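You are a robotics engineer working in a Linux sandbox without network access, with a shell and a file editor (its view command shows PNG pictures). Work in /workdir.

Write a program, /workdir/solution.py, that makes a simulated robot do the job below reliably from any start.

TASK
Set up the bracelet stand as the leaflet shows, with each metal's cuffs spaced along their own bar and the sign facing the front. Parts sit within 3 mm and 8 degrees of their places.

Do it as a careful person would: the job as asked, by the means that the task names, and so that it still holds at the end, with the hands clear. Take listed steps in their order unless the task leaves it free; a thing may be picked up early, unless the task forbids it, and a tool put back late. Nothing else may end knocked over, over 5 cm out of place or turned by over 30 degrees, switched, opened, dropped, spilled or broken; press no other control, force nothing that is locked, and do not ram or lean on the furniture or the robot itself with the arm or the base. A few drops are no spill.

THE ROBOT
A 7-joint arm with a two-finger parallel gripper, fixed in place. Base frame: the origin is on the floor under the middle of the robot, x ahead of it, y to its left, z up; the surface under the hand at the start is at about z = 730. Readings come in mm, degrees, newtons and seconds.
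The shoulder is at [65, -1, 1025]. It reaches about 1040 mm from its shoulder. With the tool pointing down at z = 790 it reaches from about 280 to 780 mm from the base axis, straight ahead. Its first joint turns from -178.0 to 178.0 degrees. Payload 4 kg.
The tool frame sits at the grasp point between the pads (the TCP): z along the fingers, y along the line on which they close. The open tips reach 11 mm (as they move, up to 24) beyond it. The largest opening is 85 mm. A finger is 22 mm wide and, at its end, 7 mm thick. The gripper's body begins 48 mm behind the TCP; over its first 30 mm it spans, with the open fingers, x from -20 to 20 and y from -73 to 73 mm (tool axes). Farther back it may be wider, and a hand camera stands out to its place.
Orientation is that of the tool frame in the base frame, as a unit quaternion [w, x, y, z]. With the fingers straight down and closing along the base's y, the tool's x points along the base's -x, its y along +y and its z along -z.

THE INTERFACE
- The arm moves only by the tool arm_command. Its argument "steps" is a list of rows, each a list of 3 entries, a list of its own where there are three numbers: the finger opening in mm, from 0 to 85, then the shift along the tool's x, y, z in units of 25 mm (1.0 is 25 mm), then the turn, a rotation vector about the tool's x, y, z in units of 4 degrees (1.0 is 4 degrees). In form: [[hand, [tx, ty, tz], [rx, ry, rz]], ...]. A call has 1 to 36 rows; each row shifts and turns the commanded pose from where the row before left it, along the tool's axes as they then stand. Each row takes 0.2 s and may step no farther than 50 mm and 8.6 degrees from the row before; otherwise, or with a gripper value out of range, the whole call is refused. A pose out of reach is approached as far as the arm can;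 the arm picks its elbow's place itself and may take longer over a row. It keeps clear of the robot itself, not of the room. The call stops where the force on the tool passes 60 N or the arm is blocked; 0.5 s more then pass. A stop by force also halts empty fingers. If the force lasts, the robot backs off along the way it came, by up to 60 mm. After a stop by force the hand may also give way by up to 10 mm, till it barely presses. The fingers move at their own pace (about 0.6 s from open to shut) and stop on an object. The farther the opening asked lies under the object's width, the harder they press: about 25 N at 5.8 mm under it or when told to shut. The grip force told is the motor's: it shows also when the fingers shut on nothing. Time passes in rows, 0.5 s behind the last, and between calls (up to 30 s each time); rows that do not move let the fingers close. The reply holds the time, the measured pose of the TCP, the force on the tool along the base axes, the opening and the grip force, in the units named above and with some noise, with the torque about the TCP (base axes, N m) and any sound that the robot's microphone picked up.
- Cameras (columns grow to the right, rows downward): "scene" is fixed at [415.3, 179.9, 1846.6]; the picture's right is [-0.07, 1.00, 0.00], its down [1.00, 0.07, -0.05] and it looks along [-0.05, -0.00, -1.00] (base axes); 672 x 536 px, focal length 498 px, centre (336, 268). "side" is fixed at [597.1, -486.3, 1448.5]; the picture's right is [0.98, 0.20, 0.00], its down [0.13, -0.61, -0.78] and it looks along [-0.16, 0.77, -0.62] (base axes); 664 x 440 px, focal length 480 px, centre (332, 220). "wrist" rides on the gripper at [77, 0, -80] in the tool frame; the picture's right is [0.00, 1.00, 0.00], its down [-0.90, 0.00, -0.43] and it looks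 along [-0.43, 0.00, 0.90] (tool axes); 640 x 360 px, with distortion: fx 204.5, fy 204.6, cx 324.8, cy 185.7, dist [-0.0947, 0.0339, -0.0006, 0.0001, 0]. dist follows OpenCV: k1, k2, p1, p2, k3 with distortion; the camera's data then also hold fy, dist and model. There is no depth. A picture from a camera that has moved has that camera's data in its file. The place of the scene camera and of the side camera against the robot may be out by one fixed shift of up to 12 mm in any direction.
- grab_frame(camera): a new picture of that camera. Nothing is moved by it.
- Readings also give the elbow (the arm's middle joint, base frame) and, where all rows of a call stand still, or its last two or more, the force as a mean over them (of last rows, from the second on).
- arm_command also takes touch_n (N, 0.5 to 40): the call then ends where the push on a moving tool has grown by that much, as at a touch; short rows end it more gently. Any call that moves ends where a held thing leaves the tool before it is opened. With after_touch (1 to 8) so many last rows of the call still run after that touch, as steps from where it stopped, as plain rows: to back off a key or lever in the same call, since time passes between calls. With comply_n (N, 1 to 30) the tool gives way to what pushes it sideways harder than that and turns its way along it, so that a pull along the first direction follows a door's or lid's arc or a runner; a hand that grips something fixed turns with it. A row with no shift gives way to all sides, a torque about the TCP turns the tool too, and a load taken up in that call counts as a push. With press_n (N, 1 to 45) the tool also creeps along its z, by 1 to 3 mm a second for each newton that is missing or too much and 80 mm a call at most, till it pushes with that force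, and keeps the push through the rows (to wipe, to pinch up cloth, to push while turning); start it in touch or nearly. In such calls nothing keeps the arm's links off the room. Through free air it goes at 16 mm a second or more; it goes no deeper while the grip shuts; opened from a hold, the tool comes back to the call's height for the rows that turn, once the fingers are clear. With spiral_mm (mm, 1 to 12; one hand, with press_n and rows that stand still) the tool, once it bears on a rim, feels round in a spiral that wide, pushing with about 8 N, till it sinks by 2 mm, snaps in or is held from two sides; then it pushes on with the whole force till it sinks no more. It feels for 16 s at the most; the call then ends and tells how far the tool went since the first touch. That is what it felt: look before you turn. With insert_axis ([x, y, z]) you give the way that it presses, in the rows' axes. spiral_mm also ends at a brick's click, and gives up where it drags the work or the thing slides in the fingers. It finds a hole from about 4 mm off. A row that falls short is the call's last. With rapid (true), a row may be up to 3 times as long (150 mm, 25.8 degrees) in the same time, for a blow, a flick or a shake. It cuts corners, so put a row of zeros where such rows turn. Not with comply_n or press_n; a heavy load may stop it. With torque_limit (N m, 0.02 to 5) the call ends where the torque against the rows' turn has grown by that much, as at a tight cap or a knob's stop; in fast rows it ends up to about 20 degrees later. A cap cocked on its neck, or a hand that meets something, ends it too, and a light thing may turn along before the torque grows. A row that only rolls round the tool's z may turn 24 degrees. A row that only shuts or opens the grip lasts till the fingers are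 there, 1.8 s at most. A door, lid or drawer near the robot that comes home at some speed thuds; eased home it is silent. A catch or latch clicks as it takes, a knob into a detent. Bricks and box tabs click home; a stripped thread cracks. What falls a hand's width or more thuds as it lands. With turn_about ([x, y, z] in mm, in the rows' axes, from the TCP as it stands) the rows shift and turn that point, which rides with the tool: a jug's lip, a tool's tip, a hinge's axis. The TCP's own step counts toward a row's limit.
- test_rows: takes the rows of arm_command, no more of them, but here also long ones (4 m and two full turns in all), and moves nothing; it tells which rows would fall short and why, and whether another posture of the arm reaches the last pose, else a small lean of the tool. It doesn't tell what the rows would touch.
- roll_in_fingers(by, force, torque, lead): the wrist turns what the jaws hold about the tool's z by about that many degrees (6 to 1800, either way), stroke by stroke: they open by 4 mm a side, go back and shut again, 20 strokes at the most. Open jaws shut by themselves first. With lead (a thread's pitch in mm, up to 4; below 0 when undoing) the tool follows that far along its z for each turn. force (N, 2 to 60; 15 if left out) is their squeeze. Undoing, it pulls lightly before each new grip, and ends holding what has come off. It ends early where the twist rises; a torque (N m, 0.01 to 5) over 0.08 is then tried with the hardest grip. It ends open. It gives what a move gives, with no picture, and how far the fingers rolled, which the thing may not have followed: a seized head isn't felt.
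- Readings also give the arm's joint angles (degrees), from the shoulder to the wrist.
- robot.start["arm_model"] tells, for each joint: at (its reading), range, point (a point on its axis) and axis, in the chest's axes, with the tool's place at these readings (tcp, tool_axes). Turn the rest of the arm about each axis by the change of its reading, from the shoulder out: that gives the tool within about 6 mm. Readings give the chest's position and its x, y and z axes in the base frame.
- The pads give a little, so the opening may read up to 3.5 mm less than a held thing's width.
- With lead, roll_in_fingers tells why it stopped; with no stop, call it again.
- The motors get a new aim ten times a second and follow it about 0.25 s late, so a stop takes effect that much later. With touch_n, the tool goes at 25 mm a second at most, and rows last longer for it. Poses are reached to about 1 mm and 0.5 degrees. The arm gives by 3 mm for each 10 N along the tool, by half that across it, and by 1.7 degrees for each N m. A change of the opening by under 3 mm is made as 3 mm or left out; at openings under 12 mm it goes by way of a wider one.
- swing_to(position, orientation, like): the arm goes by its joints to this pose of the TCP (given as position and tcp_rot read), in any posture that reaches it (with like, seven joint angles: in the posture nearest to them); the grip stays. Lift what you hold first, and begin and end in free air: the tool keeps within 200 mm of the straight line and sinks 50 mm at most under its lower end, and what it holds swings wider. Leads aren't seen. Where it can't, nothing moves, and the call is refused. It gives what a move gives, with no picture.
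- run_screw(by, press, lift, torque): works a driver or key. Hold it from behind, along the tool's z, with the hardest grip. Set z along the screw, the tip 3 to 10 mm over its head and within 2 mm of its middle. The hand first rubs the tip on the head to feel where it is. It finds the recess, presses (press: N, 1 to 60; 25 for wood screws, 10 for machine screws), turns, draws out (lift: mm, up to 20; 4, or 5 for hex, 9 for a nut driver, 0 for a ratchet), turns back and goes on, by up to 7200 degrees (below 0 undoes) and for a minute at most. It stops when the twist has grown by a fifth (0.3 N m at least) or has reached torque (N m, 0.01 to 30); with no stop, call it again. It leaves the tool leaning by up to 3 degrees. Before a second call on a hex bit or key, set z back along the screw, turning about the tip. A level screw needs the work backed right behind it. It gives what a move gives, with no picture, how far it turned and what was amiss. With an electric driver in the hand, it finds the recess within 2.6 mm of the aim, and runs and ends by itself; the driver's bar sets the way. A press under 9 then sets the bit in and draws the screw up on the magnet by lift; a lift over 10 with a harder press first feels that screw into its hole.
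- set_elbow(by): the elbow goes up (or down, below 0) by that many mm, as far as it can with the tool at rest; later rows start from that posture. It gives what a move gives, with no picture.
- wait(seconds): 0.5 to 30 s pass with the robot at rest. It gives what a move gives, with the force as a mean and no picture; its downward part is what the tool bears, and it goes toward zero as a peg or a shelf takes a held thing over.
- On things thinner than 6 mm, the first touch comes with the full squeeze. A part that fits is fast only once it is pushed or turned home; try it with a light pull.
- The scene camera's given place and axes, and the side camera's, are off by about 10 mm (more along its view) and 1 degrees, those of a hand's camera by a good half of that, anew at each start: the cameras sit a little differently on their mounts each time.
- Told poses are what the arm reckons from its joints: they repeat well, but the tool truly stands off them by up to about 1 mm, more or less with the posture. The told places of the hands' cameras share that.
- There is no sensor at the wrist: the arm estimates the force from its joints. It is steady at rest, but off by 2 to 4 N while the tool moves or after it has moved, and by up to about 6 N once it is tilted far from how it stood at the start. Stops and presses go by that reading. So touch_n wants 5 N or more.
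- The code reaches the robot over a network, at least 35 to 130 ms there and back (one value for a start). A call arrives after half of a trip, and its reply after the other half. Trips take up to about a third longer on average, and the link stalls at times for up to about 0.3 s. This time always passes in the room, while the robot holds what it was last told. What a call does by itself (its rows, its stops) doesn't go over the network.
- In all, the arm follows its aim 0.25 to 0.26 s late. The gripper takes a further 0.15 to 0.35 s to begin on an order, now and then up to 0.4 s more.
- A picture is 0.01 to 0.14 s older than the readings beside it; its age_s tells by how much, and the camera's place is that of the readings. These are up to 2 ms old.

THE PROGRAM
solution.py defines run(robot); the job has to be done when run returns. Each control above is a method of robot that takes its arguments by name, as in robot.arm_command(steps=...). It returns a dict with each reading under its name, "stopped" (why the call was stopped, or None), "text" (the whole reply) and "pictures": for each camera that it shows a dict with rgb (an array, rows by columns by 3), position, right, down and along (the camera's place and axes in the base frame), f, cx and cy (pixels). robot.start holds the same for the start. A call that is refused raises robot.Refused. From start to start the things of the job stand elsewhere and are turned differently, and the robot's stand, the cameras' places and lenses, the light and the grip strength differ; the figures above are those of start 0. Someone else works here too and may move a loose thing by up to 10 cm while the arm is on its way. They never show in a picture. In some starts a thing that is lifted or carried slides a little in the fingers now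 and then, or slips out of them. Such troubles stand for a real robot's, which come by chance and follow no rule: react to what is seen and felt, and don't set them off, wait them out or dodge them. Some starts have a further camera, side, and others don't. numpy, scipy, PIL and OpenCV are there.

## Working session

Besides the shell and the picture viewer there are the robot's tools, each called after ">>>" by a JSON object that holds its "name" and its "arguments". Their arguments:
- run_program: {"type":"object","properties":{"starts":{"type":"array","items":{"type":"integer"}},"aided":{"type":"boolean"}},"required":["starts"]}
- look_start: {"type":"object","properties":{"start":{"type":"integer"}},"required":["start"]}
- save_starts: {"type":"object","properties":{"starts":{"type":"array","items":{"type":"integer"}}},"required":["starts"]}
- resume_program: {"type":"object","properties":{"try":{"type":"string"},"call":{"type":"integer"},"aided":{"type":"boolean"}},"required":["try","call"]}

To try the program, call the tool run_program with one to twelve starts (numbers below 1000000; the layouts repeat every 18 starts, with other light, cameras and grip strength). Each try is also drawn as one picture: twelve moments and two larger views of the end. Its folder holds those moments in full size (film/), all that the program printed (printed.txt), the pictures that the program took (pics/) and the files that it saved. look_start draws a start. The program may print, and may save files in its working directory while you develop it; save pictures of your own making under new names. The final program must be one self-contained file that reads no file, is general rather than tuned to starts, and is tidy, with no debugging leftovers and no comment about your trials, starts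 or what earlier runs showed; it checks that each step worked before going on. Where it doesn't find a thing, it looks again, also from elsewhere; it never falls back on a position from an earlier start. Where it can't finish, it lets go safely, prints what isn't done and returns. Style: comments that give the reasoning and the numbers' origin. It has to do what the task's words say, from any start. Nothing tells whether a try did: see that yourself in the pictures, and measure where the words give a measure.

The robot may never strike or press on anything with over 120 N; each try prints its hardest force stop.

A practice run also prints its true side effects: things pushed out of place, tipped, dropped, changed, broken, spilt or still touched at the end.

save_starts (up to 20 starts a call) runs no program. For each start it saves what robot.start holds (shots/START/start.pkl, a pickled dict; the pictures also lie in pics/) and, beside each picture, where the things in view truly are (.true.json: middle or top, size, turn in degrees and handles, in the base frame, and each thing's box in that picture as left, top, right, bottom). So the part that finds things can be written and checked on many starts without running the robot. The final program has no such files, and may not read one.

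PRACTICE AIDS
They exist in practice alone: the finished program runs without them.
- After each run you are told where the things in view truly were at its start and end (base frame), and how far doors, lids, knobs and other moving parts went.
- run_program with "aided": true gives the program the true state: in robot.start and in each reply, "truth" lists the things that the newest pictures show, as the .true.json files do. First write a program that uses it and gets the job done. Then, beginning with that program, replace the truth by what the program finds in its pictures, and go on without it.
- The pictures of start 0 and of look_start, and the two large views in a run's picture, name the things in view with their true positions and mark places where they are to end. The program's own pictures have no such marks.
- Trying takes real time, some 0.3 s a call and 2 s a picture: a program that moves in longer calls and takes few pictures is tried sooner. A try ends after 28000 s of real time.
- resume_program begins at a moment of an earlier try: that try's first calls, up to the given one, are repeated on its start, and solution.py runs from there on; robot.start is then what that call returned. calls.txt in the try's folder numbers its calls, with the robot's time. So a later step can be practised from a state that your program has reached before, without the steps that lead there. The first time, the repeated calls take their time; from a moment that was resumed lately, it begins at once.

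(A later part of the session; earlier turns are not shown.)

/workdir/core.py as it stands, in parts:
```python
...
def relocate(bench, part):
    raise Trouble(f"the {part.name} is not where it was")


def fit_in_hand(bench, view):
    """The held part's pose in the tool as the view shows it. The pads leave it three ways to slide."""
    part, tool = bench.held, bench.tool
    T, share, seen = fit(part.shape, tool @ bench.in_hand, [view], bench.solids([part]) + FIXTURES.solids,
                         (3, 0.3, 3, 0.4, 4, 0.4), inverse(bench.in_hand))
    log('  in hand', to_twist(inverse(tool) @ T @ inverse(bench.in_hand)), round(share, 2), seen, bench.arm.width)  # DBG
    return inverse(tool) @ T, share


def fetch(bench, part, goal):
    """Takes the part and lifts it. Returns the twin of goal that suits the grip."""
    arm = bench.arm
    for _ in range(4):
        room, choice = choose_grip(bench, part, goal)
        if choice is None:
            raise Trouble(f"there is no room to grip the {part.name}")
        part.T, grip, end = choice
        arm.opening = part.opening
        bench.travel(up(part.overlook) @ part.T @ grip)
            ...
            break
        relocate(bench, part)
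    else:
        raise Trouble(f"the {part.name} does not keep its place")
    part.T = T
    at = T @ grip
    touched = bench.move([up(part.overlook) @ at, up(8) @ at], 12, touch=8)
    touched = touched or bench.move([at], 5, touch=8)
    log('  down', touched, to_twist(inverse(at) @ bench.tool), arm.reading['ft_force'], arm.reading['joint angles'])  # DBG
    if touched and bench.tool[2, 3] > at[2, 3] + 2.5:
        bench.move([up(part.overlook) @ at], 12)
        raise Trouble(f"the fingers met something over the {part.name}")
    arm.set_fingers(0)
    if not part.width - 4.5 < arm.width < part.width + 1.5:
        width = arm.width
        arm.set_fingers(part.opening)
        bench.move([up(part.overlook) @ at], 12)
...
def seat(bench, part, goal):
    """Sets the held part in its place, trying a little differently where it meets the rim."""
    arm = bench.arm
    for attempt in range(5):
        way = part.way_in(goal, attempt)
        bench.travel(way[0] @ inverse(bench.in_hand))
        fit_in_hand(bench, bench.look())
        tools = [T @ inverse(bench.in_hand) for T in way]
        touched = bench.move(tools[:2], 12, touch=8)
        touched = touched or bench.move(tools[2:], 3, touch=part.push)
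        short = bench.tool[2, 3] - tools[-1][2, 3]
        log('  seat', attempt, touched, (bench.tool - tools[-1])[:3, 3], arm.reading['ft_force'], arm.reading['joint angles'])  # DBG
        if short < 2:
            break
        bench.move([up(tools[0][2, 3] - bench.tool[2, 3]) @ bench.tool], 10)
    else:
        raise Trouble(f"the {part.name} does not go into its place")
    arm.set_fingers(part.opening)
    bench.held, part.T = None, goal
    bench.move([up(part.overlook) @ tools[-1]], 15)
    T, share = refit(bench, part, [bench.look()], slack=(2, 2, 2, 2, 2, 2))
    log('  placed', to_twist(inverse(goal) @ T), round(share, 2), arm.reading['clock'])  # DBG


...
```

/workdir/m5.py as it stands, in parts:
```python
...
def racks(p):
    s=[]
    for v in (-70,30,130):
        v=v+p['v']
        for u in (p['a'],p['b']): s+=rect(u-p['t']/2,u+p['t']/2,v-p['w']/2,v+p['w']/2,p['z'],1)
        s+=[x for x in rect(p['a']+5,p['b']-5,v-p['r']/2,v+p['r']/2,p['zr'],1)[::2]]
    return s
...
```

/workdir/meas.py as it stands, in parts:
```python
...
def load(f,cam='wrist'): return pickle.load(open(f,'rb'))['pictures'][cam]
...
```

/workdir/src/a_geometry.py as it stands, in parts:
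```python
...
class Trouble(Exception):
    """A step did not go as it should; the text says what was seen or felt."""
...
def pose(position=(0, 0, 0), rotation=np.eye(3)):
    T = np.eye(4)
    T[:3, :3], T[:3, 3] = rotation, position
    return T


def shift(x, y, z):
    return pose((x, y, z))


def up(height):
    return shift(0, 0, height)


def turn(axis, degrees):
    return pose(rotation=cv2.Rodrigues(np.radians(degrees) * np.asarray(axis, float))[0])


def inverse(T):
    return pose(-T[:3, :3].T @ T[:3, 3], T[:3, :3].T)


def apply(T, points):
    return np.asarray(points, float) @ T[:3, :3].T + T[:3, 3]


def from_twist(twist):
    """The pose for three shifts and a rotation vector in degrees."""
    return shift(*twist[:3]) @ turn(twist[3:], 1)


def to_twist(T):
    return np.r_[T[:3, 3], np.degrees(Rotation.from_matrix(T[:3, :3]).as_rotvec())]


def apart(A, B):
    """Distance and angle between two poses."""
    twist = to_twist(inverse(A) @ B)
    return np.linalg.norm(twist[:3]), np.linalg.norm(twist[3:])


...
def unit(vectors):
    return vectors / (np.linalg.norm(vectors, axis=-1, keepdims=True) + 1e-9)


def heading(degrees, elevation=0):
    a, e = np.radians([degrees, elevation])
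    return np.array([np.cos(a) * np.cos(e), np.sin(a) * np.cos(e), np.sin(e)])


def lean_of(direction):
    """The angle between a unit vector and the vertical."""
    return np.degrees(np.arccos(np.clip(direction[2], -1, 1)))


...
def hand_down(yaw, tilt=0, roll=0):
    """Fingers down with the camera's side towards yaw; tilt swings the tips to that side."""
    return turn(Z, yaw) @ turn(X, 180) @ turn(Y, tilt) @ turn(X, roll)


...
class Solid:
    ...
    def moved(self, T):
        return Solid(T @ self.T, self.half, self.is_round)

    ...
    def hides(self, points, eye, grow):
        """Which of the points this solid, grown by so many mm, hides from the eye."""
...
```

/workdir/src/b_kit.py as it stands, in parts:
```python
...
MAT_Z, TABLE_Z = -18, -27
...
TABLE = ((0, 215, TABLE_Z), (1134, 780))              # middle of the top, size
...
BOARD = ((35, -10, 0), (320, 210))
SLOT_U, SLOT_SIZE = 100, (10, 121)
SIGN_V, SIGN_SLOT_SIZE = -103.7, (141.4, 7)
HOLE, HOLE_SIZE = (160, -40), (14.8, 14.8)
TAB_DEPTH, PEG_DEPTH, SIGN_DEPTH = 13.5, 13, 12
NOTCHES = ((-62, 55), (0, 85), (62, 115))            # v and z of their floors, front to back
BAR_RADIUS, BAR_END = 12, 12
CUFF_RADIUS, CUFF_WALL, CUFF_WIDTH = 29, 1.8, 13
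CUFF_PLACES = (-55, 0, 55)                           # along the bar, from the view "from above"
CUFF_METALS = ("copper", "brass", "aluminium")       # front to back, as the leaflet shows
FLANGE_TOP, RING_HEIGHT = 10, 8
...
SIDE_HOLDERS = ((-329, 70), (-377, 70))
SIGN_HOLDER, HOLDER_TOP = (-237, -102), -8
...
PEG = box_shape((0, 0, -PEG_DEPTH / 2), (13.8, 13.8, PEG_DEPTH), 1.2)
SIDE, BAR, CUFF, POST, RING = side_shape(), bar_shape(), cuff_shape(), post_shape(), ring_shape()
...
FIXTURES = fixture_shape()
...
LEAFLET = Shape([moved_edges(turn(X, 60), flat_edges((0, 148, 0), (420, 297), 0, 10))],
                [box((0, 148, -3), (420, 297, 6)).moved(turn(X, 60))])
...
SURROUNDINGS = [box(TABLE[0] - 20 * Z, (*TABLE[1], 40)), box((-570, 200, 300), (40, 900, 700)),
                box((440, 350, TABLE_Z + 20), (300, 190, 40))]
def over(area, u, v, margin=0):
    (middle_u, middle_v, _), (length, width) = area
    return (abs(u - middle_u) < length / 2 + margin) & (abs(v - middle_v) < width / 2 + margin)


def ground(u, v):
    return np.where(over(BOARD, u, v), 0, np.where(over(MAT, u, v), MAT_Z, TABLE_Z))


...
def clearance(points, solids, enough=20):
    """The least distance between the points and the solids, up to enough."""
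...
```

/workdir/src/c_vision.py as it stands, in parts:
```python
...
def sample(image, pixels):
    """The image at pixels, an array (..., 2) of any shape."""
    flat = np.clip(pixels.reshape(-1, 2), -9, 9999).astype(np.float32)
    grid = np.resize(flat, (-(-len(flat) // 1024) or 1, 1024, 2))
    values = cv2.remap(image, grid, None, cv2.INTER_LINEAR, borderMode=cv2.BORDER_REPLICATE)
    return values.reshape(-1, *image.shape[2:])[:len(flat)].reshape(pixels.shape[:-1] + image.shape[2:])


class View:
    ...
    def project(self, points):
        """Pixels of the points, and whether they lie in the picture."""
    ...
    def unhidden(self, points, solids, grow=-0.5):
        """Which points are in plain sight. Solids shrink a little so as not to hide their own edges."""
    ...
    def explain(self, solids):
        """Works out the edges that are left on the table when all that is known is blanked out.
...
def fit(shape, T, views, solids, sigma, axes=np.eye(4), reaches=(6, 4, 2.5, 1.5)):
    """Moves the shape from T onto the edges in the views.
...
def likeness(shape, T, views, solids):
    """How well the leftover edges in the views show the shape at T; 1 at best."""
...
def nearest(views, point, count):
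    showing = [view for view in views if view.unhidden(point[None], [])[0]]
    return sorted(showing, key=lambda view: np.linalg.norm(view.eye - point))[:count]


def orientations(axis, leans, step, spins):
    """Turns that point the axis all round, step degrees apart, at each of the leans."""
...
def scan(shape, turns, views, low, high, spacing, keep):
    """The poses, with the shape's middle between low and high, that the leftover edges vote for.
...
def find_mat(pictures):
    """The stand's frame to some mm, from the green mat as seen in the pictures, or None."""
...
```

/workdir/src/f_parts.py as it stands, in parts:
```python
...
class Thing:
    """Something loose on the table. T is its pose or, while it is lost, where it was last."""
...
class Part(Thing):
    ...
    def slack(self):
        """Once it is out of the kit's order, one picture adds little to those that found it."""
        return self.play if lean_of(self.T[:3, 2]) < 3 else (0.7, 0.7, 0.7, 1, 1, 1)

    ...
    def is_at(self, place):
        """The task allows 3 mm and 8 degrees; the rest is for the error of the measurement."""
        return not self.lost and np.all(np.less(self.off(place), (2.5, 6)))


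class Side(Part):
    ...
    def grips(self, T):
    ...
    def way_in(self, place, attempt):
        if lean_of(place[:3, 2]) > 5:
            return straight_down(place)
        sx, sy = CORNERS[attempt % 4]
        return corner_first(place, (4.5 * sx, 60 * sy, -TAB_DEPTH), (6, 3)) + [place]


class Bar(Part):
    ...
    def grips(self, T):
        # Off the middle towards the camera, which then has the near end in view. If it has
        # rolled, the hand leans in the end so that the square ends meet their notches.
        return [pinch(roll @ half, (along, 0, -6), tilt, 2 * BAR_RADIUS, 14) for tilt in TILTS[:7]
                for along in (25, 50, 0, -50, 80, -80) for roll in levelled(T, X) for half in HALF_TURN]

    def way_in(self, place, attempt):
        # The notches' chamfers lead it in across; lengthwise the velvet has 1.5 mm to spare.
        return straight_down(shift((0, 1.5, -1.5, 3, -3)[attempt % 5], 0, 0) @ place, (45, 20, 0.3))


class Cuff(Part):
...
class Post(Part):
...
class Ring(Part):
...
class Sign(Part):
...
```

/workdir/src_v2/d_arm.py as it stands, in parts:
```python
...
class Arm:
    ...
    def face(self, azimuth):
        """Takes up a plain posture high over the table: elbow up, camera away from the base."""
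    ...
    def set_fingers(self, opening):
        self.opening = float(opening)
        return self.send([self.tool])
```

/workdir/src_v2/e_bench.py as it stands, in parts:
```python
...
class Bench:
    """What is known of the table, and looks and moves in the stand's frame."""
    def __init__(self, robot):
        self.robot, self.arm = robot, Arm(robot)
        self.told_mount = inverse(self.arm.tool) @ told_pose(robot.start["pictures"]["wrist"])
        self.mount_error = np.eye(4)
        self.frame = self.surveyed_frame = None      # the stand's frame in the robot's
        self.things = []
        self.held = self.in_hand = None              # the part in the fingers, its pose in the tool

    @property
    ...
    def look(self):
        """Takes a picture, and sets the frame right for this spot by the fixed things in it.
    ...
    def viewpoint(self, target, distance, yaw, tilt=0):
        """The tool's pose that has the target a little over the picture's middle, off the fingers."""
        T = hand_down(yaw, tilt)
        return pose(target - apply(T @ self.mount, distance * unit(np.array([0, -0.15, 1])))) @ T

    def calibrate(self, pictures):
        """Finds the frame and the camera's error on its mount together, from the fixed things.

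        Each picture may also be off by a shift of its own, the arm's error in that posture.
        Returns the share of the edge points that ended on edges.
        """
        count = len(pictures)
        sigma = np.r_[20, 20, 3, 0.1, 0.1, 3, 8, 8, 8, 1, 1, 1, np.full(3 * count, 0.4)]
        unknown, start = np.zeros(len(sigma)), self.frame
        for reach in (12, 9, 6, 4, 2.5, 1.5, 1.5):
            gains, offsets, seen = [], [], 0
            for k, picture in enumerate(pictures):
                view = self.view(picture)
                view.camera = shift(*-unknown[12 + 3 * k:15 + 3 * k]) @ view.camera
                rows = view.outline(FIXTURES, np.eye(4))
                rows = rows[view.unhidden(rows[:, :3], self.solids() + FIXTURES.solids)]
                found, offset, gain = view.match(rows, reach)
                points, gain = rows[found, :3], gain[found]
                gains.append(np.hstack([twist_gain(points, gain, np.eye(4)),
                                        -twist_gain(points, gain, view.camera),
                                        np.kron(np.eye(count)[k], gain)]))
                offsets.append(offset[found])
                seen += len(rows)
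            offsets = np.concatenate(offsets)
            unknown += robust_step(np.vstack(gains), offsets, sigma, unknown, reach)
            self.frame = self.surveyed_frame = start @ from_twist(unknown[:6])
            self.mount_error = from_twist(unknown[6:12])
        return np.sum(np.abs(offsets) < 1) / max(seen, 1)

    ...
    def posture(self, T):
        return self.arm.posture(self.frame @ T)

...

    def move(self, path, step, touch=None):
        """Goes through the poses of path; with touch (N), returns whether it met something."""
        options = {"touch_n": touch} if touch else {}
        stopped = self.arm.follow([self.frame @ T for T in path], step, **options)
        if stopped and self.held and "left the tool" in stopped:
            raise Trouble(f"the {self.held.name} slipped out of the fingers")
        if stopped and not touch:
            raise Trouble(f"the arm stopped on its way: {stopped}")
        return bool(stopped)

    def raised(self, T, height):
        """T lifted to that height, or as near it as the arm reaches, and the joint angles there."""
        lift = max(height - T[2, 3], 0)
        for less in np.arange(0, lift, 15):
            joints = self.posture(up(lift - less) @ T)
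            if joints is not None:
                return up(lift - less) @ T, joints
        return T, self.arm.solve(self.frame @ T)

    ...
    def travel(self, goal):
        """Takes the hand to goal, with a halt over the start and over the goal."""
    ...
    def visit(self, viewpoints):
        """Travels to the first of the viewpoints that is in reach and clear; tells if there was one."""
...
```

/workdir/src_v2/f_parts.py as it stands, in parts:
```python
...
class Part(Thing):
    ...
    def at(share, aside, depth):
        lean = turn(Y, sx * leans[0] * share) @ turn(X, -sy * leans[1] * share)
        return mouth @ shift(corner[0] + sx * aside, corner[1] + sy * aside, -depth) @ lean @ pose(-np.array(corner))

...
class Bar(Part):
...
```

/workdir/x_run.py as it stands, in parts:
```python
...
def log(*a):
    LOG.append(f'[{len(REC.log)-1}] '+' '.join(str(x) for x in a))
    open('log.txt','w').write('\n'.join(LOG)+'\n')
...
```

```bash
cd /workdir && cat > src/g_survey.py <<'EOF'
# ---------------------------------------------------------------- finding things

WORK_AREA = np.array([(-530, -180), (595, 405)])     # the table, as far back as the arm reaches
GOOD_FIT = 0.5       # share of edge points on edges: 0.6 to 1 where a part is, under 0.3 on bare ground


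def near_views(bench, target, distance, yaw, tilt=0):
    """Viewpoints onto target, those most like the one asked for first."""
    choices = itertools.product(range(-180, 180, 15), range(-30, 50, 10), (0, 30, 60, 120))
    for by, new_tilt, farther in sorted(choices, key=lambda c: abs(c[0]) / 2 + abs(c[1] - tilt) + c[2] / 2):
        yield bench.viewpoint(target, distance + farther, yaw + by, new_tilt)


def look_around(bench, target, distance, yaws):
    """Views of target from these sides, or from as near them as the arm gets."""
    bench.arm.opening = 85
    return [bench.look() for yaw in yaws if bench.visit(near_views(bench, target, distance, yaw))]


def find_stand(bench):
    """Sets the frame to some mm. Returns a picture from high over the base board."""
    arm, pictures = bench.arm, bench.robot.start["pictures"]
    frame = find_mat(pictures.values())
    azimuth = np.degrees(np.arctan2(arm.tool[1, 3], arm.tool[0, 3]))
    if not any(arm.face(share * azimuth) for share in (1, 0.7, 0.3)):
        raise Trouble("the arm does not get into its working posture")
    for azimuth in (0, 45, 0, -45):
        if frame is None and arm.face(azimuth):      # the arm may have hidden the mat: look past it
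            frame = find_mat([bench.picture(camera) for camera in pictures])
    if frame is None:
        raise Trouble("the mat with the kit is not to be seen")
    bench.frame = bench.surveyed_frame = frame
    bench.visit(near_views(bench, BOARD[0], 430, 90))
    picture = bench.picture()
    closer = find_mat([picture])
    if closer is not None and apart(closer, frame)[0] < 60:
        bench.frame = bench.surveyed_frame = closer
    return picture


def tour(bench, aside=0):
    """Pictures of the whole work area. They differ widely in direction, which is what tells the
    camera's error on its mount from an error in the stand's place."""
    pictures = []
    for u, v, yaw, tilt in ((-240, 30, 90, 0), (-90, 150, 170, -10), (-20, -60, 180, -20),
                            (110, 170, 90, 30), (340, 170, 45, 20), (440, 20, 45, 25),
                            (250, -70, 0, -10)):
        if bench.visit(near_views(bench, (u + aside, v, MAT_Z), 270, yaw + aside, tilt)):
            pictures.append(bench.picture())
    return pictures


def find_leaflet(bench, leaflet, views):
    """It stands behind the board, and the hand has to keep clear of it."""
    for view in views:
        view.explain(bench.solids([leaflet]))
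    turns = [turn(Z, yaw) for yaw in range(-20, 21, 2)]
    fits = [fit(LEAFLET, T, views, [], (20, 20, 3, 1, 0.2, 4), reaches=(9, 6, 4, 2.5))
            for T in scan(LEAFLET, turns, views, (-90, 270, 100), (135, 455, 115), 5, 4)]
    leaflet.T = max(fits, key=lambda result: result[1])[0]


def refit(bench, part, views, T, sigma, **options):
    """Fits the part from T. Returns the pose, the share of its edge points that fit, their number."""
    return fit(part.shape, T, views, bench.solids([part]) + FIXTURES.solids, sigma, **options)


def settled(part, T):
    """T set exactly upright or flat on the ground, if it is that to within the error of a fit."""
    axis, middle = T[:3, :3] @ part.axis, apply(T, part.shape.middle)
    off = (lean_of(axis) + 45) % 90 - 45
    level = pose(middle) @ turn(unit(np.cross(axis, Z)), off) @ pose(-middle) @ T
    points = apply(level, part.shape.skin)
    gap = np.min(points[:, 2] - ground(points[:, 0], points[:, 1]))
    return up(-gap) @ level if abs(gap) < 2.5 and abs(off) < min(12, 200 / part.shape.radius) else T


def can_rest(bench, part, T):
    """Whether the pose touches something and reaches into nothing, to within the error of a fit."""
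    points = apply(T, np.vstack([part.shape.skin, part.shape.edges[:, :3]]))
    return abs(clearance(points, bench.obstacles([part]))) < 3.5


def candidates(bench, part, views, area, leans, top):
    """Poses in the area that the part's shape fits, with their likeness, the best first."""
    shape, others = part.shape, bench.solids([part]) + FIXTURES.solids[2:]   # all but mat and board
    for view in views:
        view.explain(others)
    spacing = np.clip(shape.radius / 13, 2.5, 5)
    turns = orientations(part.axis, leans, np.degrees(3 * spacing / shape.radius), part.spins)
    found = []
    for T in scan(shape, turns, views, (*area[0], TABLE_Z + 3), (*area[1], top), spacing, 24):
        close = nearest(views, apply(T, shape.middle), 5)
        T = max((T @ turn(part.axis, spin) for spin in part.fine_spins),
                key=lambda spun: likeness(shape, spun, close, []))
        T = refit(bench, part, close, T, (4, 4, 4, 10, 10, 10), axes=pose(shape.middle),
                  reaches=(1.2 * spacing, spacing, 2, 1.5))[0]
        T = settled(part, T)
        if can_rest(bench, part, T):
            found.append((T, likeness(shape, T, close, others)))
    found.sort(key=lambda result: -result[1])
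    middles = [apply(T, shape.middle) for T, _ in found]
    return [result for k, result in enumerate(found)
            if all(np.linalg.norm(middles[k] - better) > 12 for better in middles[:k])]


def confirm(bench, part, T):
    """Looks closely from three sides. If the part is about at T, notes its pose and returns True."""
    shape = part.shape
    part.T, part.lost = T, False                     # so that the hand keeps clear of it
    views = look_around(bench, apply(T, shape.middle), 125 + 0.7 * shape.radius, (90, 210, -30))
    others = bench.solids([part]) + FIXTURES.solids[2:]
    for view in views:
        view.explain(others)
    middle = pose(shape.middle)
    T = refit(bench, part, views, T, (3, 3, 3, 8, 8, 8), axes=middle)[0]
    fits = [refit(bench, part, views, T @ turn(part.axis, spin), (1, 1, 1, 8, 8, 8), axes=middle,
                  reaches=(3, 2, 1.5))[0] for spin in part.fine_spins]
    T = max(fits, key=lambda spun: likeness(shape, spun, views, others))
    part.T = settled(part, T)
    share = refit(bench, part, views, part.T, None, reaches=())[1]
    alike = likeness(shape, part.T, views, others)
    part.lost = not (share > GOOD_FIT and alike > 0.3 and can_rest(bench, part, part.T))
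    log('  confirm', part.name, not part.lost, to_twist(part.T), round(share, 2), round(alike, 2), len(views))  # DBG
    if not part.lost and part.wall is not None:
        part.colour = tint(bench, part, views)
    return not part.lost


def search(bench, part, views, area, top=140):
    """Seeks the part in the views, first lying as it likely does. Tells whether it was found."""
    last = part.T
    for leans in part.leans:
        found = candidates(bench, part, views, area, leans, top)
        log('  search', part.name, leans, [(apply(T, part.shape.middle).round().tolist(), round(a, 2)) for T, a in found[:4]])  # DBG
        if any(alike > 0.2 and confirm(bench, part, T) for T, alike in found[:3]):
            return True
    part.T = last
    return False


def take_stock(bench, spot):
    """Looks at what has changed around a spot; things that are gone count as lost. Returns views."""
    pictures = [view.picture for view in look_around(bench, (*spot[:2], 0), 290, (0, 90, 180, 270))]
    before = bench.surveyed_frame
    share = bench.calibrate(pictures, mount_too=False)       # the mat lies loose, too
    log('  stock', round(share, 2), to_twist(inverse(before) @ bench.frame))  # DBG
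    return [bench.view(picture) for picture in pictures]


def recheck(bench, views):
    """Notes the parts that the views show to have left their places."""
    for part in bench.things:
        if isinstance(part, Part) and not part.lost:
            close = nearest(views, apply(part.T, part.shape.middle), 3)
            _, share, seen = refit(bench, part, close, part.T, (0.7, 0.7, 0.7, 1, 1, 1), reaches=(2, 1.5))
            part.lost = seen > 60 and share < 0.8 * GOOD_FIT
            if share < 0.65 and seen: log('  recheck', part.name, part.T[:3, 3], round(share, 2), seen)  # DBG


def find(bench, part):
    """Finds a lost part: around where it was last, then all over the table, twice."""
    if part.T is not None:
        spot = apply(part.T, part.shape.middle)
        views = take_stock(bench, spot)
        reach = 150 + part.shape.radius / 2
        found = search(bench, part, views, np.clip([spot[:2] - reach, spot[:2] + reach], *WORK_AREA))
        recheck(bench, views)
        if found:
            return
    for aside in (40, -40):
        if search(bench, part, [bench.view(picture) for picture in tour(bench, aside)], WORK_AREA, 50):
            return
    raise Trouble(f"the {part.name} is nowhere to be seen")


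def tint(bench, part, views):
    """Logs of red over green and of green over blue on the part's outer wall, highlights aside."""
    points, colours = apply(part.T, part.wall), [np.zeros((0, 3))]
    outwards = unit(points - part.T[:3, 3])
    for view in nearest(views, part.T[:3, 3], 4):
        facing = (unit(view.eye - points) * outwards).sum(axis=1) > 0.35
        shown = points[facing & view.unhidden(points, bench.solids())]
        colours.append(sample(view.image, view.project(shown)[0]) + 4)
    colours = np.vstack(colours)
    colours = colours[colours.max(axis=1) < 250]
    return np.median(np.log(colours[:, :2] / colours[:, 1:]), axis=0) if len(colours) > 4 else None


def low_views(bench, part, target, avoid):
    """Viewpoints that see target from 25 degrees over the table, from other sides than avoid."""
    solids = bench.solids([part]) + FIXTURES.solids[2:]
    for distance, tilt, yaw in itertools.product((130, 160, 200, 250), (-35, -25, -15), range(0, 360, 15)):
        eye, T = target + distance * heading(yaw, 25), hand_down(yaw, tilt)
        if all(unit(eye - target) @ unit(other - target) < 0.85 for other in avoid) and not any(
                solid.hides(target[None], eye, 10)[0] for solid in solids):
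            yield pose(eye - (T @ bench.mount)[:3, 3]) @ T


def turn_of_peg(bench, post):
    """Fits the square peg of the standing post, which shows under the flange only from low down."""
    views = []
    bench.arm.opening = 85
    for _ in range(2):
        if bench.visit(low_views(bench, post, post.T[:3, 3] - 7 * Z, [view.eye for view in views])):
            views.append(bench.look())
    T, share, _ = refit(bench, post, views, post.T, post.play)
    if views and share < GOOD_FIT:
        post.lost = True
        raise Trouble("the post is not where it was")
    others = bench.solids([post]) + FIXTURES.solids + [s.moved(T) for s in POST.solids[1:]]
    fits = [fit(PEG, T @ turn(Z, yaw), views, others, (0.2, 0.2, 0.2, 0.1, 0.1, 6), reaches=(2.5, 1.5, 1.5))
            for yaw in range(0, 90, 10)]
    log('  peg', len(views), round(share, 2), [(round(to_twist(f[0])[5] % 90, 1), round(f[1], 2), f[2]) for f in fits])  # DBG
    post.T = pose(T[:3, 3], max(fits, key=lambda result: result[1])[0][:3, :3])
EOF
python3 - <<'EOF'
p='/workdir/src/e_bench.py'; s=open(p).read()
s=s.replace('''        self.held = self.in_hand = None              # the part in the fingers, its pose in the tool
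''','''        self.held = self.grip = None                 # the part in the fingers, and how it was taken
        self.in_hand = self.as_seen = None           # its pose in the tool, and as the camera has it
''')
s=s.replace('''    def calibrate(self, pictures):''','''    def calibrate(self, pictures, mount_too=True):''')
s=s.replace('''        sigma = np.r_[20, 20, 3, 0.1, 0.1, 3, 8, 8, 8, 1, 1, 1, np.full(3 * count, 0.4)]
        unknown, start = np.zeros(len(sigma)), self.frame
''','''        mount = np.repeat((8, 1) if mount_too else (0.01, 0.01), 3)
        sigma = np.r_[20, 20, 3, 0.1, 0.1, 3, mount, np.full(3 * count, 0.4)]
        unknown, start, mount_start = np.zeros(len(sigma)), self.surveyed_frame, self.mount_error
        self.frame = start
''')
s=s.replace("self.mount_error = from_twist(unknown[6:12])","self.mount_error = mount_start @ from_twist(unknown[6:12])")
s=s.replace('''        if stopped and self.held and "left the tool" in stopped:
            raise Trouble(f"the {self.held.name} slipped out of the fingers")
''','''        if self.held and not self.fingers_hold(self.grip):
            part, self.held = self.held, None
            part.T, part.lost = self.tool @ self.in_hand, True
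            raise Trouble(f"the {part.name} slipped out of the fingers")
''')
s=s.replace('''    def move(self, path''','''    def fingers_hold(self, grip):
        """The pads give, so that the opening reads up to 3.5 mm less than what they hold."""
        gone = "left the tool" in (self.arm.reading["stopped"] or "")
        return not gone and -4.5 < self.arm.width - grip.width < 2

    def move(self, path''')
open(p,'w').write(s)
p='/workdir/src/c_vision.py'; s=open(p).read()
s=s.replace('''    grid = np.resize(flat, (-(-len(flat) // 1024) or 1, 1024, 2))''','''    grid = np.resize(flat, (len(flat) // 1024 + 1, 1024, 2))''')
open(p,'w').write(s)
EOF
cat > src/h_plan.py <<'EOF'
# ---------------------------------------------------------------- planning a move

AMPLE_ROOM = 4
LEAST_ROOM = -1.5                                    # the hand's solids are a little generous
MOST_LEAN = 57                                       # degrees; beyond, the wrist gets near the table

# Take the part with grip and set it at place; room is the hand's least clearance in doing so.
Move = collections.namedtuple("Move", "room grip place")


def backed(tool, distance):
    """The tool drawn upwards in the plane of its pads, so that open fingers slide off a part."""
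    closing = tool[:3, 1]
    return pose(distance * unit(Z - closing[2] * closing)) @ tool


def lean_of_hand(tool):
    return lean_of(-tool[:3, 2])


def room_for(bench, grip, way, obstacles):
    """The open hand's clearance along a way that ends at a part, less a little for an awkward pose."""
    joints = [bench.posture(T) for T in (way[-1], way[0])]
    if any(angles is None for angles in joints):
        return -np.inf
    # The tips come close to the ground by design: there they only must not touch it.
    room = bench.room(way[:-1] + [backed(way[-1], 3)], grip.opening, obstacles, spacing=4)
    if room > LEAST_ROOM and bench.room(way[-1:], grip.width, obstacles, spacing=4) < min(room - 1, 0.7):
        return -np.inf
    return min(room, AMPLE_ROOM + 1) - abs(joints[0][6]) / 250 - lean_of_hand(way[-1]) / 200


def choose_place(bench, part, grip, place):
    """The move with this grip to the twin of place that suits it best."""
    obstacles, best = bench.obstacles([part]), Move(-np.inf, grip, place)
    for end in (place @ twin for twin in part.twins):
        if lean_of_hand(end @ grip.T) < MOST_LEAN:
            way = [T @ grip.T for T in part.way_in(end, 0)]
            room = room_for(bench, grip, [backed(way[-1], part.overlook)] + way, obstacles)
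            if room > best.room:
                best = Move(room, grip, end)
    return best


def choose_move(bench, part, T, place):
    """The first of the part's grips with ample room at T and at place, else the one with the most."""
    obstacles, best = bench.obstacles([part]), Move(LEAST_ROOM, None, place)
    for grip in part.grips(T):
        tool = T @ grip.T
        if (lean_of_hand(tool) > MOST_LEAN
                or all(lean_of_hand(place @ twin @ grip.T) > MOST_LEAN for twin in part.twins)
                or any(np.all(np.less(apart(tool, other), 9)) for other in part.failed)):
            continue
        room = room_for(bench, grip, [backed(tool, by) for by in (part.overlook, 20, 0)], obstacles)
        if room > best.room:
            move = choose_place(bench, part, grip, place)
            room = min(room, move.room + part.snug)
            if room > best.room:
                best = move._replace(room=room)
            if room > AMPLE_ROOM:
                break
    return best if best.grip else None


def parkings(bench, part):
    """Free places in the kit, then poses on clear and level ground, the most open spots first."""
    shape, solids = part.shape, bench.solids([part])
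    places = [T for T in part.racks if clearance(apply(T, shape.skin), solids) > 15]
    around = np.array([r * shape.radius * heading(a) for r in (0, 0.5, 1) for a in range(0, 360, 30)])
    spots = []
    for u, v in itertools.product(*map(np.arange, WORK_AREA[0] + 80, WORK_AREA[1], (30, 30))):
        points = around + (u, v, ground(u, v) + 5)
        reach = np.linalg.norm(apply(bench.frame, points[0])[:2])
        if 400 < reach < 650 and over(TABLE, u, v, -shape.radius - 40) and np.ptp(ground(*points.T[:2])) == 0:
            slots = np.abs(points[:, 0]).max() > SLOT_U - 10 and over(BOARD, u, v) and shape.radius < 50
            spots.append((clearance(points, solids + FIXTURES.solids[2:] + SURROUNDINGS[1:], 90) * (not slots), u, v))
    chosen = []
    for room, u, v in sorted(spots, reverse=True):
        if room > 15 and len(chosen) < 2 and all(np.hypot(u - a, v - b) > 120 for a, b in chosen):
            chosen.append((u, v))
    for (u, v), yaw, lie in itertools.product(chosen, range(0, 360, 45), part.lies):
        T = turn(Z, yaw) @ lie @ pose(-shape.middle)
        places.append(shift(u, v, ground(u, v) - apply(T, shape.skin)[:, 2].min()) @ T)
    return places


def plan(bench, part, place):
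    """The part's next move: to place if some grip allows that, else to where it can be taken anew."""
    direct = choose_move(bench, part, part.T, place)
    if direct:
        return direct
    poses = [part.T, *parkings(bench, part), place]
    stops = range(1, len(poses) - 1)

    @functools.lru_cache(maxsize=None)
    def move(start, end):
        return choose_move(bench, part, poses[start], poses[end])

    def leads_on(start, more):
        if not more:
            return move(start, -1)
        return any(move(start, stop) and leads_on(stop, more - 1) for stop in stops if stop != start)

    for more in (0, 1):
        for stop in stops:
            if move(0, stop) and leads_on(stop, more):
                return move(0, stop)
    return None
EOF
cat > src/i_job.py <<'EOF'
# ---------------------------------------------------------------- taking and setting a part

def fit_in_hand(bench, view, in_hand):
    """The held part's pose in the tool as the view shows it. The pads leave it three ways to slide."""
    T, share, seen = refit(bench, bench.held, [view], bench.tool @ in_hand, (3, 0.3, 3, 0.4, 4, 0.4),
                           axes=inverse(in_hand))
    log('  in hand', to_twist(inverse(bench.tool) @ T @ inverse(bench.in_hand)), round(share, 2), seen, bench.arm.width)  # DBG
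    return inverse(bench.tool) @ T, share


def allow_for_slide(bench):
    """Compares the held part with how it looked when taken: the errors of the fit cancel in that."""
    now, share = fit_in_hand(bench, bench.look(), bench.as_seen)
    middle = pose(bench.held.shape.middle)
    if share > GOOD_FIT and np.any(np.greater(apart(now @ middle, bench.as_seen @ middle), (1.5, 2.5))):
        log('  slid', to_twist(now @ inverse(bench.as_seen)))  # DBG
        bench.in_hand, bench.as_seen = now @ inverse(bench.as_seen) @ bench.in_hand, now


def let_go(bench):
    """Opens the fingers and draws them off."""
    part, tool = bench.held, bench.tool
    bench.arm.set_fingers(bench.grip.opening)
    part.T, bench.held = tool @ bench.in_hand, None
    bench.move([backed(tool, part.overlook)], 15)


def fetch(bench, part, grip):
    """Takes the part and lifts it."""
    arm = bench.arm
    arm.opening = grip.opening
    bench.travel(backed(part.T @ grip.T, part.overlook))
    T, share, _ = refit(bench, part, [bench.look()], part.T, part.slack())
    log(part.name, 'at', to_twist(T), 'moved', to_twist(inverse(part.T) @ T), round(share, 2))  # DBG
    if share < GOOD_FIT:
        part.lost = True
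        raise Trouble(f"the {part.name} is not where it was")
    part.T, at = T, T @ grip.T
    above = backed(at, part.overlook)
    touched = bench.move([above, backed(at, 8)], 12, touch=8) or bench.move([at], 5, touch=8)
    log('  down', touched, to_twist(inverse(at) @ bench.tool), arm.reading['ft_force'], arm.reading['joint angles'])  # DBG
    if touched and bench.tool[2, 3] > at[2, 3] + 2.5:
        bench.move([above], 12)
        part.lost, part.failed = True, part.failed + [at]
        raise Trouble(f"the fingers met something at the {part.name}")
    arm.set_fingers(0)
    # The pads centre the part between them; otherwise it stays where it was.
    beside = to_twist(inverse(bench.tool) @ at)
    bench.held, bench.grip, bench.in_hand = part, grip, shift(beside[0], 0, beside[2]) @ inverse(grip.T)
    bench.as_seen, share = fit_in_hand(bench, bench.view(bench.picture()), bench.in_hand)
    if not bench.fingers_hold(grip) or share < 0.6 * GOOD_FIT:
        width = arm.width
        let_go(bench)
        part.lost, part.failed = True, part.failed + [at]
        raise Trouble(f"the fingers, at {width:.0f} mm, do not hold the {part.name} as they should")
    bench.move([up(part.overlook) @ at], 15)


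def seat(bench, part, place):
    """Sets the held part in the place, trying a little differently where it meets a rim."""
    for attempt in range(5):
        way = part.way_in(place, attempt)
        bench.travel(way[0] @ inverse(bench.in_hand))
        allow_for_slide(bench)
        tools = [T @ inverse(bench.in_hand) for T in way]
        touched = bench.move(tools[:2], 12, touch=8) or bench.move(tools[2:], 3, touch=part.push)
        short = bench.tool[2, 3] - tools[-1][2, 3]
        log('  seat', attempt, touched, (bench.tool - tools[-1])[:3, 3], bench.arm.reading['ft_force'], bench.arm.reading['joint angles'])  # DBG
        if short < part.caught:
            return let_go(bench)
        bench.move([up(tools[0][2, 3] - bench.tool[2, 3]) @ bench.tool], 10)
    raise Trouble(f"the {part.name} does not go into its place")


def inspect(bench, part, place, views):
    """Measures a part that should be at place."""
    T, share, seen = refit(bench, part, views, place, part.seated_play)
    log('  inspect', part.name, to_twist(inverse(place) @ T), round(share, 2), seen, bench.arm.reading['clock'])  # DBG
    part.T, part.lost = T, share < GOOD_FIT


def carry(bench, part, move):
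    """One move of a part. If it cannot be set down there, it goes back to where it was taken."""
    if isinstance(part, Post) and lean_of(part.T[:3, 2]) < 15:
        before = part.T
        turn_of_peg(bench, part)
        move = plan(bench, part, move.place)
    fetch(bench, part, move.grip)
    origin = part.T
    seat(bench, part, move.place)
    inspect(bench, part, move.place, [bench.look()])


def put_down(bench, place):
    """Frees the hand after a trouble: back to where the part was taken, or else straight down."""
    part = bench.held
    try:
        seat(bench, part, place)
    except Trouble:
        if bench.held:
            lowest = apply(part.T, part.shape.skin)[:, 2].min()
            bench.move([up(TABLE_Z - lowest) @ bench.tool], 5, touch=6)
            let_go(bench)
    part.lost = True


# ---------------------------------------------------------------- the job

# One step of the leaflet: parts that are all alike, and their places in the order of filling.
Step = collections.namedtuple("Step", "parts places")


def survey(bench):
    """Finds the kit, and returns the leaflet's steps."""
    sides = [Side("side", shift(*place, MAT_Z + TAB_DEPTH)) for place in SIDE_HOLDERS]
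    bars = [Bar("bar", shift(u, v, MAT_Z + BAR_RADIUS) @ turn(Z, 90)) for u, v in BAR_PLACES]
    cuffs = [Cuff("cuff", T) for T in Cuff.racks]
    sign, post, rings = Sign("sign", Sign.racks[0]), Post("post"), [Ring("ring"), Ring("ring")]
    leaflet = Thing("leaflet", LEAFLET, shift(50, 230, TABLE_Z))
    bench.things = [*sides, *bars, *cuffs, sign, leaflet, post, *rings]
    pictures = [find_stand(bench)] + tour(bench)
    share = bench.calibrate(pictures)
    log('survey', round(share, 2), to_twist(bench.frame), to_twist(bench.mount_error))  # DBG
    views = [bench.view(picture) for picture in pictures]
    find_leaflet(bench, leaflet, views)
    for part in (*sides, *bars, *cuffs, sign):
        part.T, share, _ = refit(bench, part, nearest(views, part.T[:3, 3], 4), part.T, part.play)
        part.lost = share < GOOD_FIT
        if share < 0.7: log('  kit', part.name, to_twist(part.T), round(share, 2))  # DBG
    for part in (post, *rings):
        search(bench, part, views, WORK_AREA, 42 if part is post else 12)
    for part in bench.things:
        if part.lost:
            find(bench, part)
    # Copper is the reddest of the metals and aluminium the least; brass is yellower than silver.
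    cuffs.sort(key=lambda cuff: -tint(bench, cuff, views)[0])
    rings.sort(key=lambda ring: -ring.colour[1])
    steps = [Step(sides, [shift(u, 0, 0) for u in (SLOT_U, -SLOT_U)]),
             Step(bars, [shift(0, v, floor + BAR_END / 2) for v, floor in NOTCHES])]
    for k in (2, 1, 0):
        (v, floor), row = NOTCHES[k], sorted(cuffs[3 * k:3 * k + 3], key=lambda cuff: cuff.T[1, 3])
        hanging = floor + BAR_END / 2 + BAR_RADIUS + CUFF_WALL - CUFF_RADIUS
        steps.append(Step(row, [shift(u, v, hanging) for u in CUFF_PLACES]))
        for cuff in row:
            cuff.name = CUFF_METALS[k] + " cuff"
    steps.append(Step([post], [shift(*HOLE, 0)]))
    for k, (ring, metal) in enumerate(zip(rings, ("brass", "silver"))):
        ring.name = metal + " ring"
        steps.append(Step([ring], [shift(*HOLE, FLANGE_TOP + (k + 0.5) * RING_HEIGHT)]))
    return steps + [Step([sign], [shift(0, SIGN_V, -SIGN_DEPTH)])]


def empty_places(step):
    return [place for place in step.places if not any(part.is_at(place) for part in step.parts)]


def advance(bench, step):
    """Brings one of the step's parts nearer to the first of its empty places."""
    place = empty_places(step)[0]
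    spare = [part for part in step.parts if not any(part.is_at(other) for other in step.places)]
    for part in sorted(spare, key=lambda part: part.off(place)[0] > 40):
        move = plan(bench, part, place)
        if move:
            log('plan', part.name, round(move.room, 1), move.grip.width, to_twist(move.place))  # DBG
            return carry(bench, part, move)
    raise Trouble(f"there is no room to grip the {spare[0].name}")


def do_step(bench, step):
    for _ in range(6 + 3 * len(step.places)):
        try:
            for part in bench.things:
                if part.lost:
                    find(bench, part)
            if not empty_places(step):
                return True
            advance(bench, step)
        except Trouble as trouble:
            print(trouble)
            log('TROUBLE', trouble, bench.tool[:3, 3], bench.arm.reading['clock'])  # DBG
            if bench.held:
                return False
            if "room" in str(trouble) or "nowhere" in str(trouble):
                return False
    return False


def run(robot):
    bench = Bench(robot)
    for step in survey(bench):
        if not do_step(bench, step):
            print("not done:", step.parts[0].name)
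            return
    print("done")
EOF
sed -i 's/^SIDE_HOLDERS = .*/&\nBAR_PLACES = ((-167, 60), (-222, 60), (-277, 60))/' src/b_kit.py
python3 build.py dbg.py x_run.py
cat > t6.py <<'EOF'
from t2 import *
np.set_printoptions(precision=1,suppress=True)
def scene(i):
    b=bench(i)
    L,PT,c=pickle.load(open(f'v/s{i}.pkl','rb'))
    sides=[Side('s',shift(*p,-4.5)) for p in SIDE_HOLDERS]
    bars=[Bar('b',shift(u,60,-6)@turn(Z,90)) for u in (-167,-222,-277)]
    cf=[Cuff('c',T) for T in Cuff.racks]
    cuffs=[cf[k] for k in (1,5,6, 2,3,7, 0,4,8)]
    sign=Sign('sign',shift(*SIGN_HOLDER,-18)); post=Post('p',PT); rings=[Ring('r',T) for T,_ in c[:2]]
    parts=sides+bars+cuffs+[post]+rings+[sign]
    b.things=parts+[Thing('l',LEAFLET,L)]
    goals=[shift(100,0,0),shift(-100,0,0)]+[shift(0,v,z+6) for v,z in NOTCHES]+[shift(u,v,z+6-15.2) for v,z in NOTCHES[::-1] for u in CUFF_PLACES]+[shift(*HOLE,0),shift(*HOLE,14),shift(*HOLE,22),shift(0,SIGN_V,-12)]
    return b,parts,goals
if __name__=='__main__':
  for i in map(int,sys.argv[1:]):
    t0=time.time(); b,parts,goals=scene(i); out=[]
    for p,g in zip(parts,goals):
        m=plan(b,p,g)
        if m is None: out.append(f'{p.name}:NONE'); p.T=g; continue
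        out.append(f'{p.name}:{m.room:.1f}/{lean_of_hand(p.T@m.grip.T):.0f}'+('*' if apart(m.place,g)[0]>1 else '')+('' if m.grip.width in (9,24,13,16.6,22,6) else 'W')); p.T=g
    print(i,' '.join(out),round(time.time()-t0),flush=True)
EOF
export OMP_NUM_THREADS=1; (timeout 550 python3 t6.py 0 1 2 3 4 5 6 7 8 > /tmp/a 2>&1 & timeout 550 python3 t6.py 9 10 11 12 13 14 15 16 17 > /tmp/b 2>&1; wait); cat /tmp/a /tmp/b
```

```text
0 s:4.8/10 s:4.9/0 b:4.7/0 b:4.7/0 b:4.7/0 c:4.8/0 c:4.8/0 c:4.9/0 c:4.8/0 c:4.8/0 c:4.9/0 c:4.8/0 c:4.8/0 c:4.8/0 p:4.1/0 r:4.7/0 r:4.9/0 sign:4.5/0 5
1 s:4.8/10 s:4.9/0 b:4.7/0 b:4.7/0 b:4.7/0 c:4.8/0 c:4.8/0 c:4.9/0 c:4.8/0 c:4.8/0 c:4.8/5 c:4.8/0 c:4.8/0 c:4.7/15 p:4.7/0 r:4.5/18 r:4.9/0 sign:4.6/0 6
2 s:4.8/10 s:4.9/0 b:4.7/0 b:4.7/0 b:4.7/0 c:4.8/0 c:4.8/0 c:4.9/0 c:4.8/0 c:4.8/0 c:4.9/0 c:4.8/0 c:4.8/0 c:4.8/0 p:4.6/0 r:4.2/0 r:4.9/0 sign:4.5/0 5
3 s:4.8/10 s:4.8/10 b:4.7/0 b:4.7/0 b:4.7/0 c:4.8/0 c:4.8/0 c:4.9/5 c:4.8/0 c:4.9/0 c:4.8/10 c:4.8/0 c:4.9/0 c:4.8/15 p:4.8/0 r:4.8/10 r:4.7/10 sign:4.6/0 9
4 s:4.8/10 s:4.9/0 b:4.7/0 b:4.7/0 b:4.7/0 c:4.8/0 c:4.8/0 c:4.9/0 c:4.8/0 c:4.9/0 c:4.9/0 c:4.9/0 c:4.9/0 c:4.9/0 p:4.6/0 r:4.8/0 r:4.8/0 sign:4.5/0 7
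5 s:4.7/10 s:4.9/0 b:4.8/0 b:4.8/0 b:4.7/0 c:4.7/0 c:4.8/0 c:4.8/0 c:4.7/0 c:4.8/0 c:4.8/0 c:4.8/0 c:4.8/0 c:4.7/10 p:4.8/0 r:4.7/0 r:4.9/0 sign:4.6/0 6
6 s:4.8/10 s:4.9/0 b:4.8/0 b:4.7/0 b:4.7/0 c:4.7/0 c:4.8/0 c:4.8/0 c:4.7/0 c:4.8/0 c:4.8/0 c:4.8/0 c:4.8/0 c:4.8/0 p:4.8/0 r:4.1/18 r:4.9/0 sign:4.5/0 10
7 s:4.8/10 s:4.9/0 b:4.7/0 b:4.7/0 b:4.7/0 c:4.8/0 c:4.8/0 c:4.9/0 c:4.8/0 c:4.8/0 c:4.8/0 c:4.8/0 c:4.8/0 c:4.8/0 p:4.7/0 r:4.8/0 r:4.6/0 sign:4.5/0 5
8 s:4.8/10 s:4.9/0 b:4.8/0 b:4.7/0 b:4.7/0 c:4.8/0 c:4.8/0 c:4.8/0 c:4.8/0 c:4.8/0 c:4.8/5 c:4.8/0 c:4.8/0 c:4.7/15 p:4.2/0 r:4.9/18 r:NONE sign:4.6/0 181
9 s:4.8/10 s:4.9/0 b:4.7/0 b:4.7/0 b:4.7/0 c:4.8/0 c:4.8/0 c:4.9/0 c:4.8/0 c:4.9/0 c:4.9/0 c:4.8/0 c:4.8/0 c:4.8/5 p:4.6/10 r:4.7/10 r:4.6/18 sign:4.5/0 6
10 s:4.8/10 s:4.9/0 b:4.7/0 b:4.7/0 b:4.7/0 c:4.8/0 c:4.8/0 c:4.8/0 c:4.8/0 c:4.8/0 c:4.8/0 c:4.8/0 c:4.8/0 c:4.8/0 p:4.8/0 r:4.7/10 r:4.8/0 sign:4.5/0 5
11 s:4.7/10 s:4.9/0 b:4.8/0 b:4.8/0 b:4.8/0 c:4.7/0 c:4.8/0 c:4.8/0 c:4.7/0 c:4.8/0 c:4.8/0 c:4.7/0 c:4.8/0 c:4.7/5 p:4.4/0 r:4.7/0 r:4.3/18 sign:3.8/8 4
12 s:4.8/10 s:4.9/0 b:4.8/0 b:4.7/0 b:4.7/0 c:4.7/0 c:4.8/0 c:4.8/0 c:4.7/0 c:4.8/0 c:4.8/0 c:4.8/0 c:4.8/0 c:4.8/0 p:4.5/0 r:4.1/4 r:4.1/10 sign:4.5/0 4
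13 s:4.8/10 s:4.8/0 b:4.7/0 b:4.7/0 b:4.7/0 c:4.8/0 c:4.8/0 c:4.9/0 c:4.8/0 c:4.8/0 c:4.9/0 c:4.8/0 c:4.8/0 c:4.8/0 p:4.7/0 r:4.6/0 r:4.7/0 sign:4.5/0 3
14 s:4.8/10 s:4.8/0 b:4.7/0 b:4.7/0 b:4.7/0 c:4.8/0 c:4.8/0 c:4.9/0 c:4.8/0 c:4.9/0 c:4.9/0 c:4.9/0 c:4.9/0 c:4.9/0 p:4.7/0 r:4.6/0 r:4.8/0 sign:4.5/0 6
15 s:4.8/10 s:4.9/0 b:4.8/0 b:4.7/0 b:4.7/0 c:4.7/0 c:4.8/0 c:4.8/0 c:4.7/0 c:4.8/0 c:4.8/0 c:4.8/0 c:4.8/0 c:4.8/0 p:4.4/0 r:4.8/0 r:4.9/0 sign:4.5/0 7
16 s:4.8/10 s:4.9/0 b:4.7/0 b:4.7/0 b:4.7/0 c:4.8/0 c:4.8/0 c:4.8/0 c:4.8/0 c:4.8/0 c:4.8/0 c:4.8/0 c:4.8/0 c:4.8/0 p:4.4/0 r:4.9/0 r:4.6/0 sign:4.5/0 6
17 s:4.8/10 s:4.9/0 b:4.7/0 b:4.7/0 b:4.7/0 c:4.8/0 c:4.8/0 c:4.8/0 c:4.8/0 c:4.8/0 c:4.8/0 c:4.8/0 c:4.8/0 c:4.8/0 p:4.5/0 r:4.6/0 r:4.6/45 sign:4.5/0 22
```

```bash
cd /workdir && cat > /tmp/q.py <<'EOF'
import sys; sys.path.insert(0,'/workdir')
from t6 import *
b,parts,goals=scene(8)
for p,g in zip(parts[:16],goals): p.T=g
r=parts[16]; print(to_twist(r.T), (b.frame@r.T)[:3,3], to_twist(b.things[-1].T), parts[15].T[:3,3])
ob=b.obstacles([r]); res=[]
for g in r.grips(r.T):
    tool=r.T@g.T
    if lean_of_hand(tool)>57: continue
    if b.posture(tool) is None: continue
    res.append((round(b.room([backed(tool,3)],g.opening,ob),1), round(lean_of_hand(tool)), np.round(tool[:3,0],1).tolist(), b.posture(backed(tool,55)) is not None))
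print(len(res)); print(sorted(res)[::-1][:8])
EOF
OMP_NUM_THREADS=1 python3 /tmp/q.py; ls shots/8 shots/8/pics; python3 -c "
import cv2
a=cv2.imread([f for f in __import__('glob').glob('/workdir/shots/8/pics/*scene.png')][0]); cv2.imwrite('/workdir/v/s8.png',cv2.resize(a[150:536,100:600],None,fx=2,fy=2,interpolation=cv2.INTER_CUBIC))"
```

```text
[261.1 332.4 -23.1  -0.1  -0.    0. ] [889.2 247.1 733.9] [ -0.9 294.6 -21.1  -0.   -0.    0.8] [160. -40.  14.]
115
[(np.float64(-2.2), 39, [0.7, 0.4, 0.6], True), (np.float64(-2.2), 39, [0.2, 0.8, 0.6], True), (np.float64(-2.2), 39, [-0.2, -0.8, -0.6], True), (np.float64(-2.2), 39, [-0.7, -0.4, -0.6], True), (np.float64(-2.2), 34, [0.2, 0.8, 0.6], True), (np.float64(-2.2), 34, [-0.2, -0.8, -0.6], True), (np.float64(-2.3), 45, [0.6, 0.4, 0.7], True), (np.float64(-2.3), 45, [-0.6, -0.4, -0.7], True)]
shots/8:
pics
start.pkl

shots/8/pics:
000_scene.json
000_scene.png
000_scene.true.json
000_side.json
000_side.png
000_side.true.json
000_wrist.json
000_wrist.png
000_wrist.true.json
```

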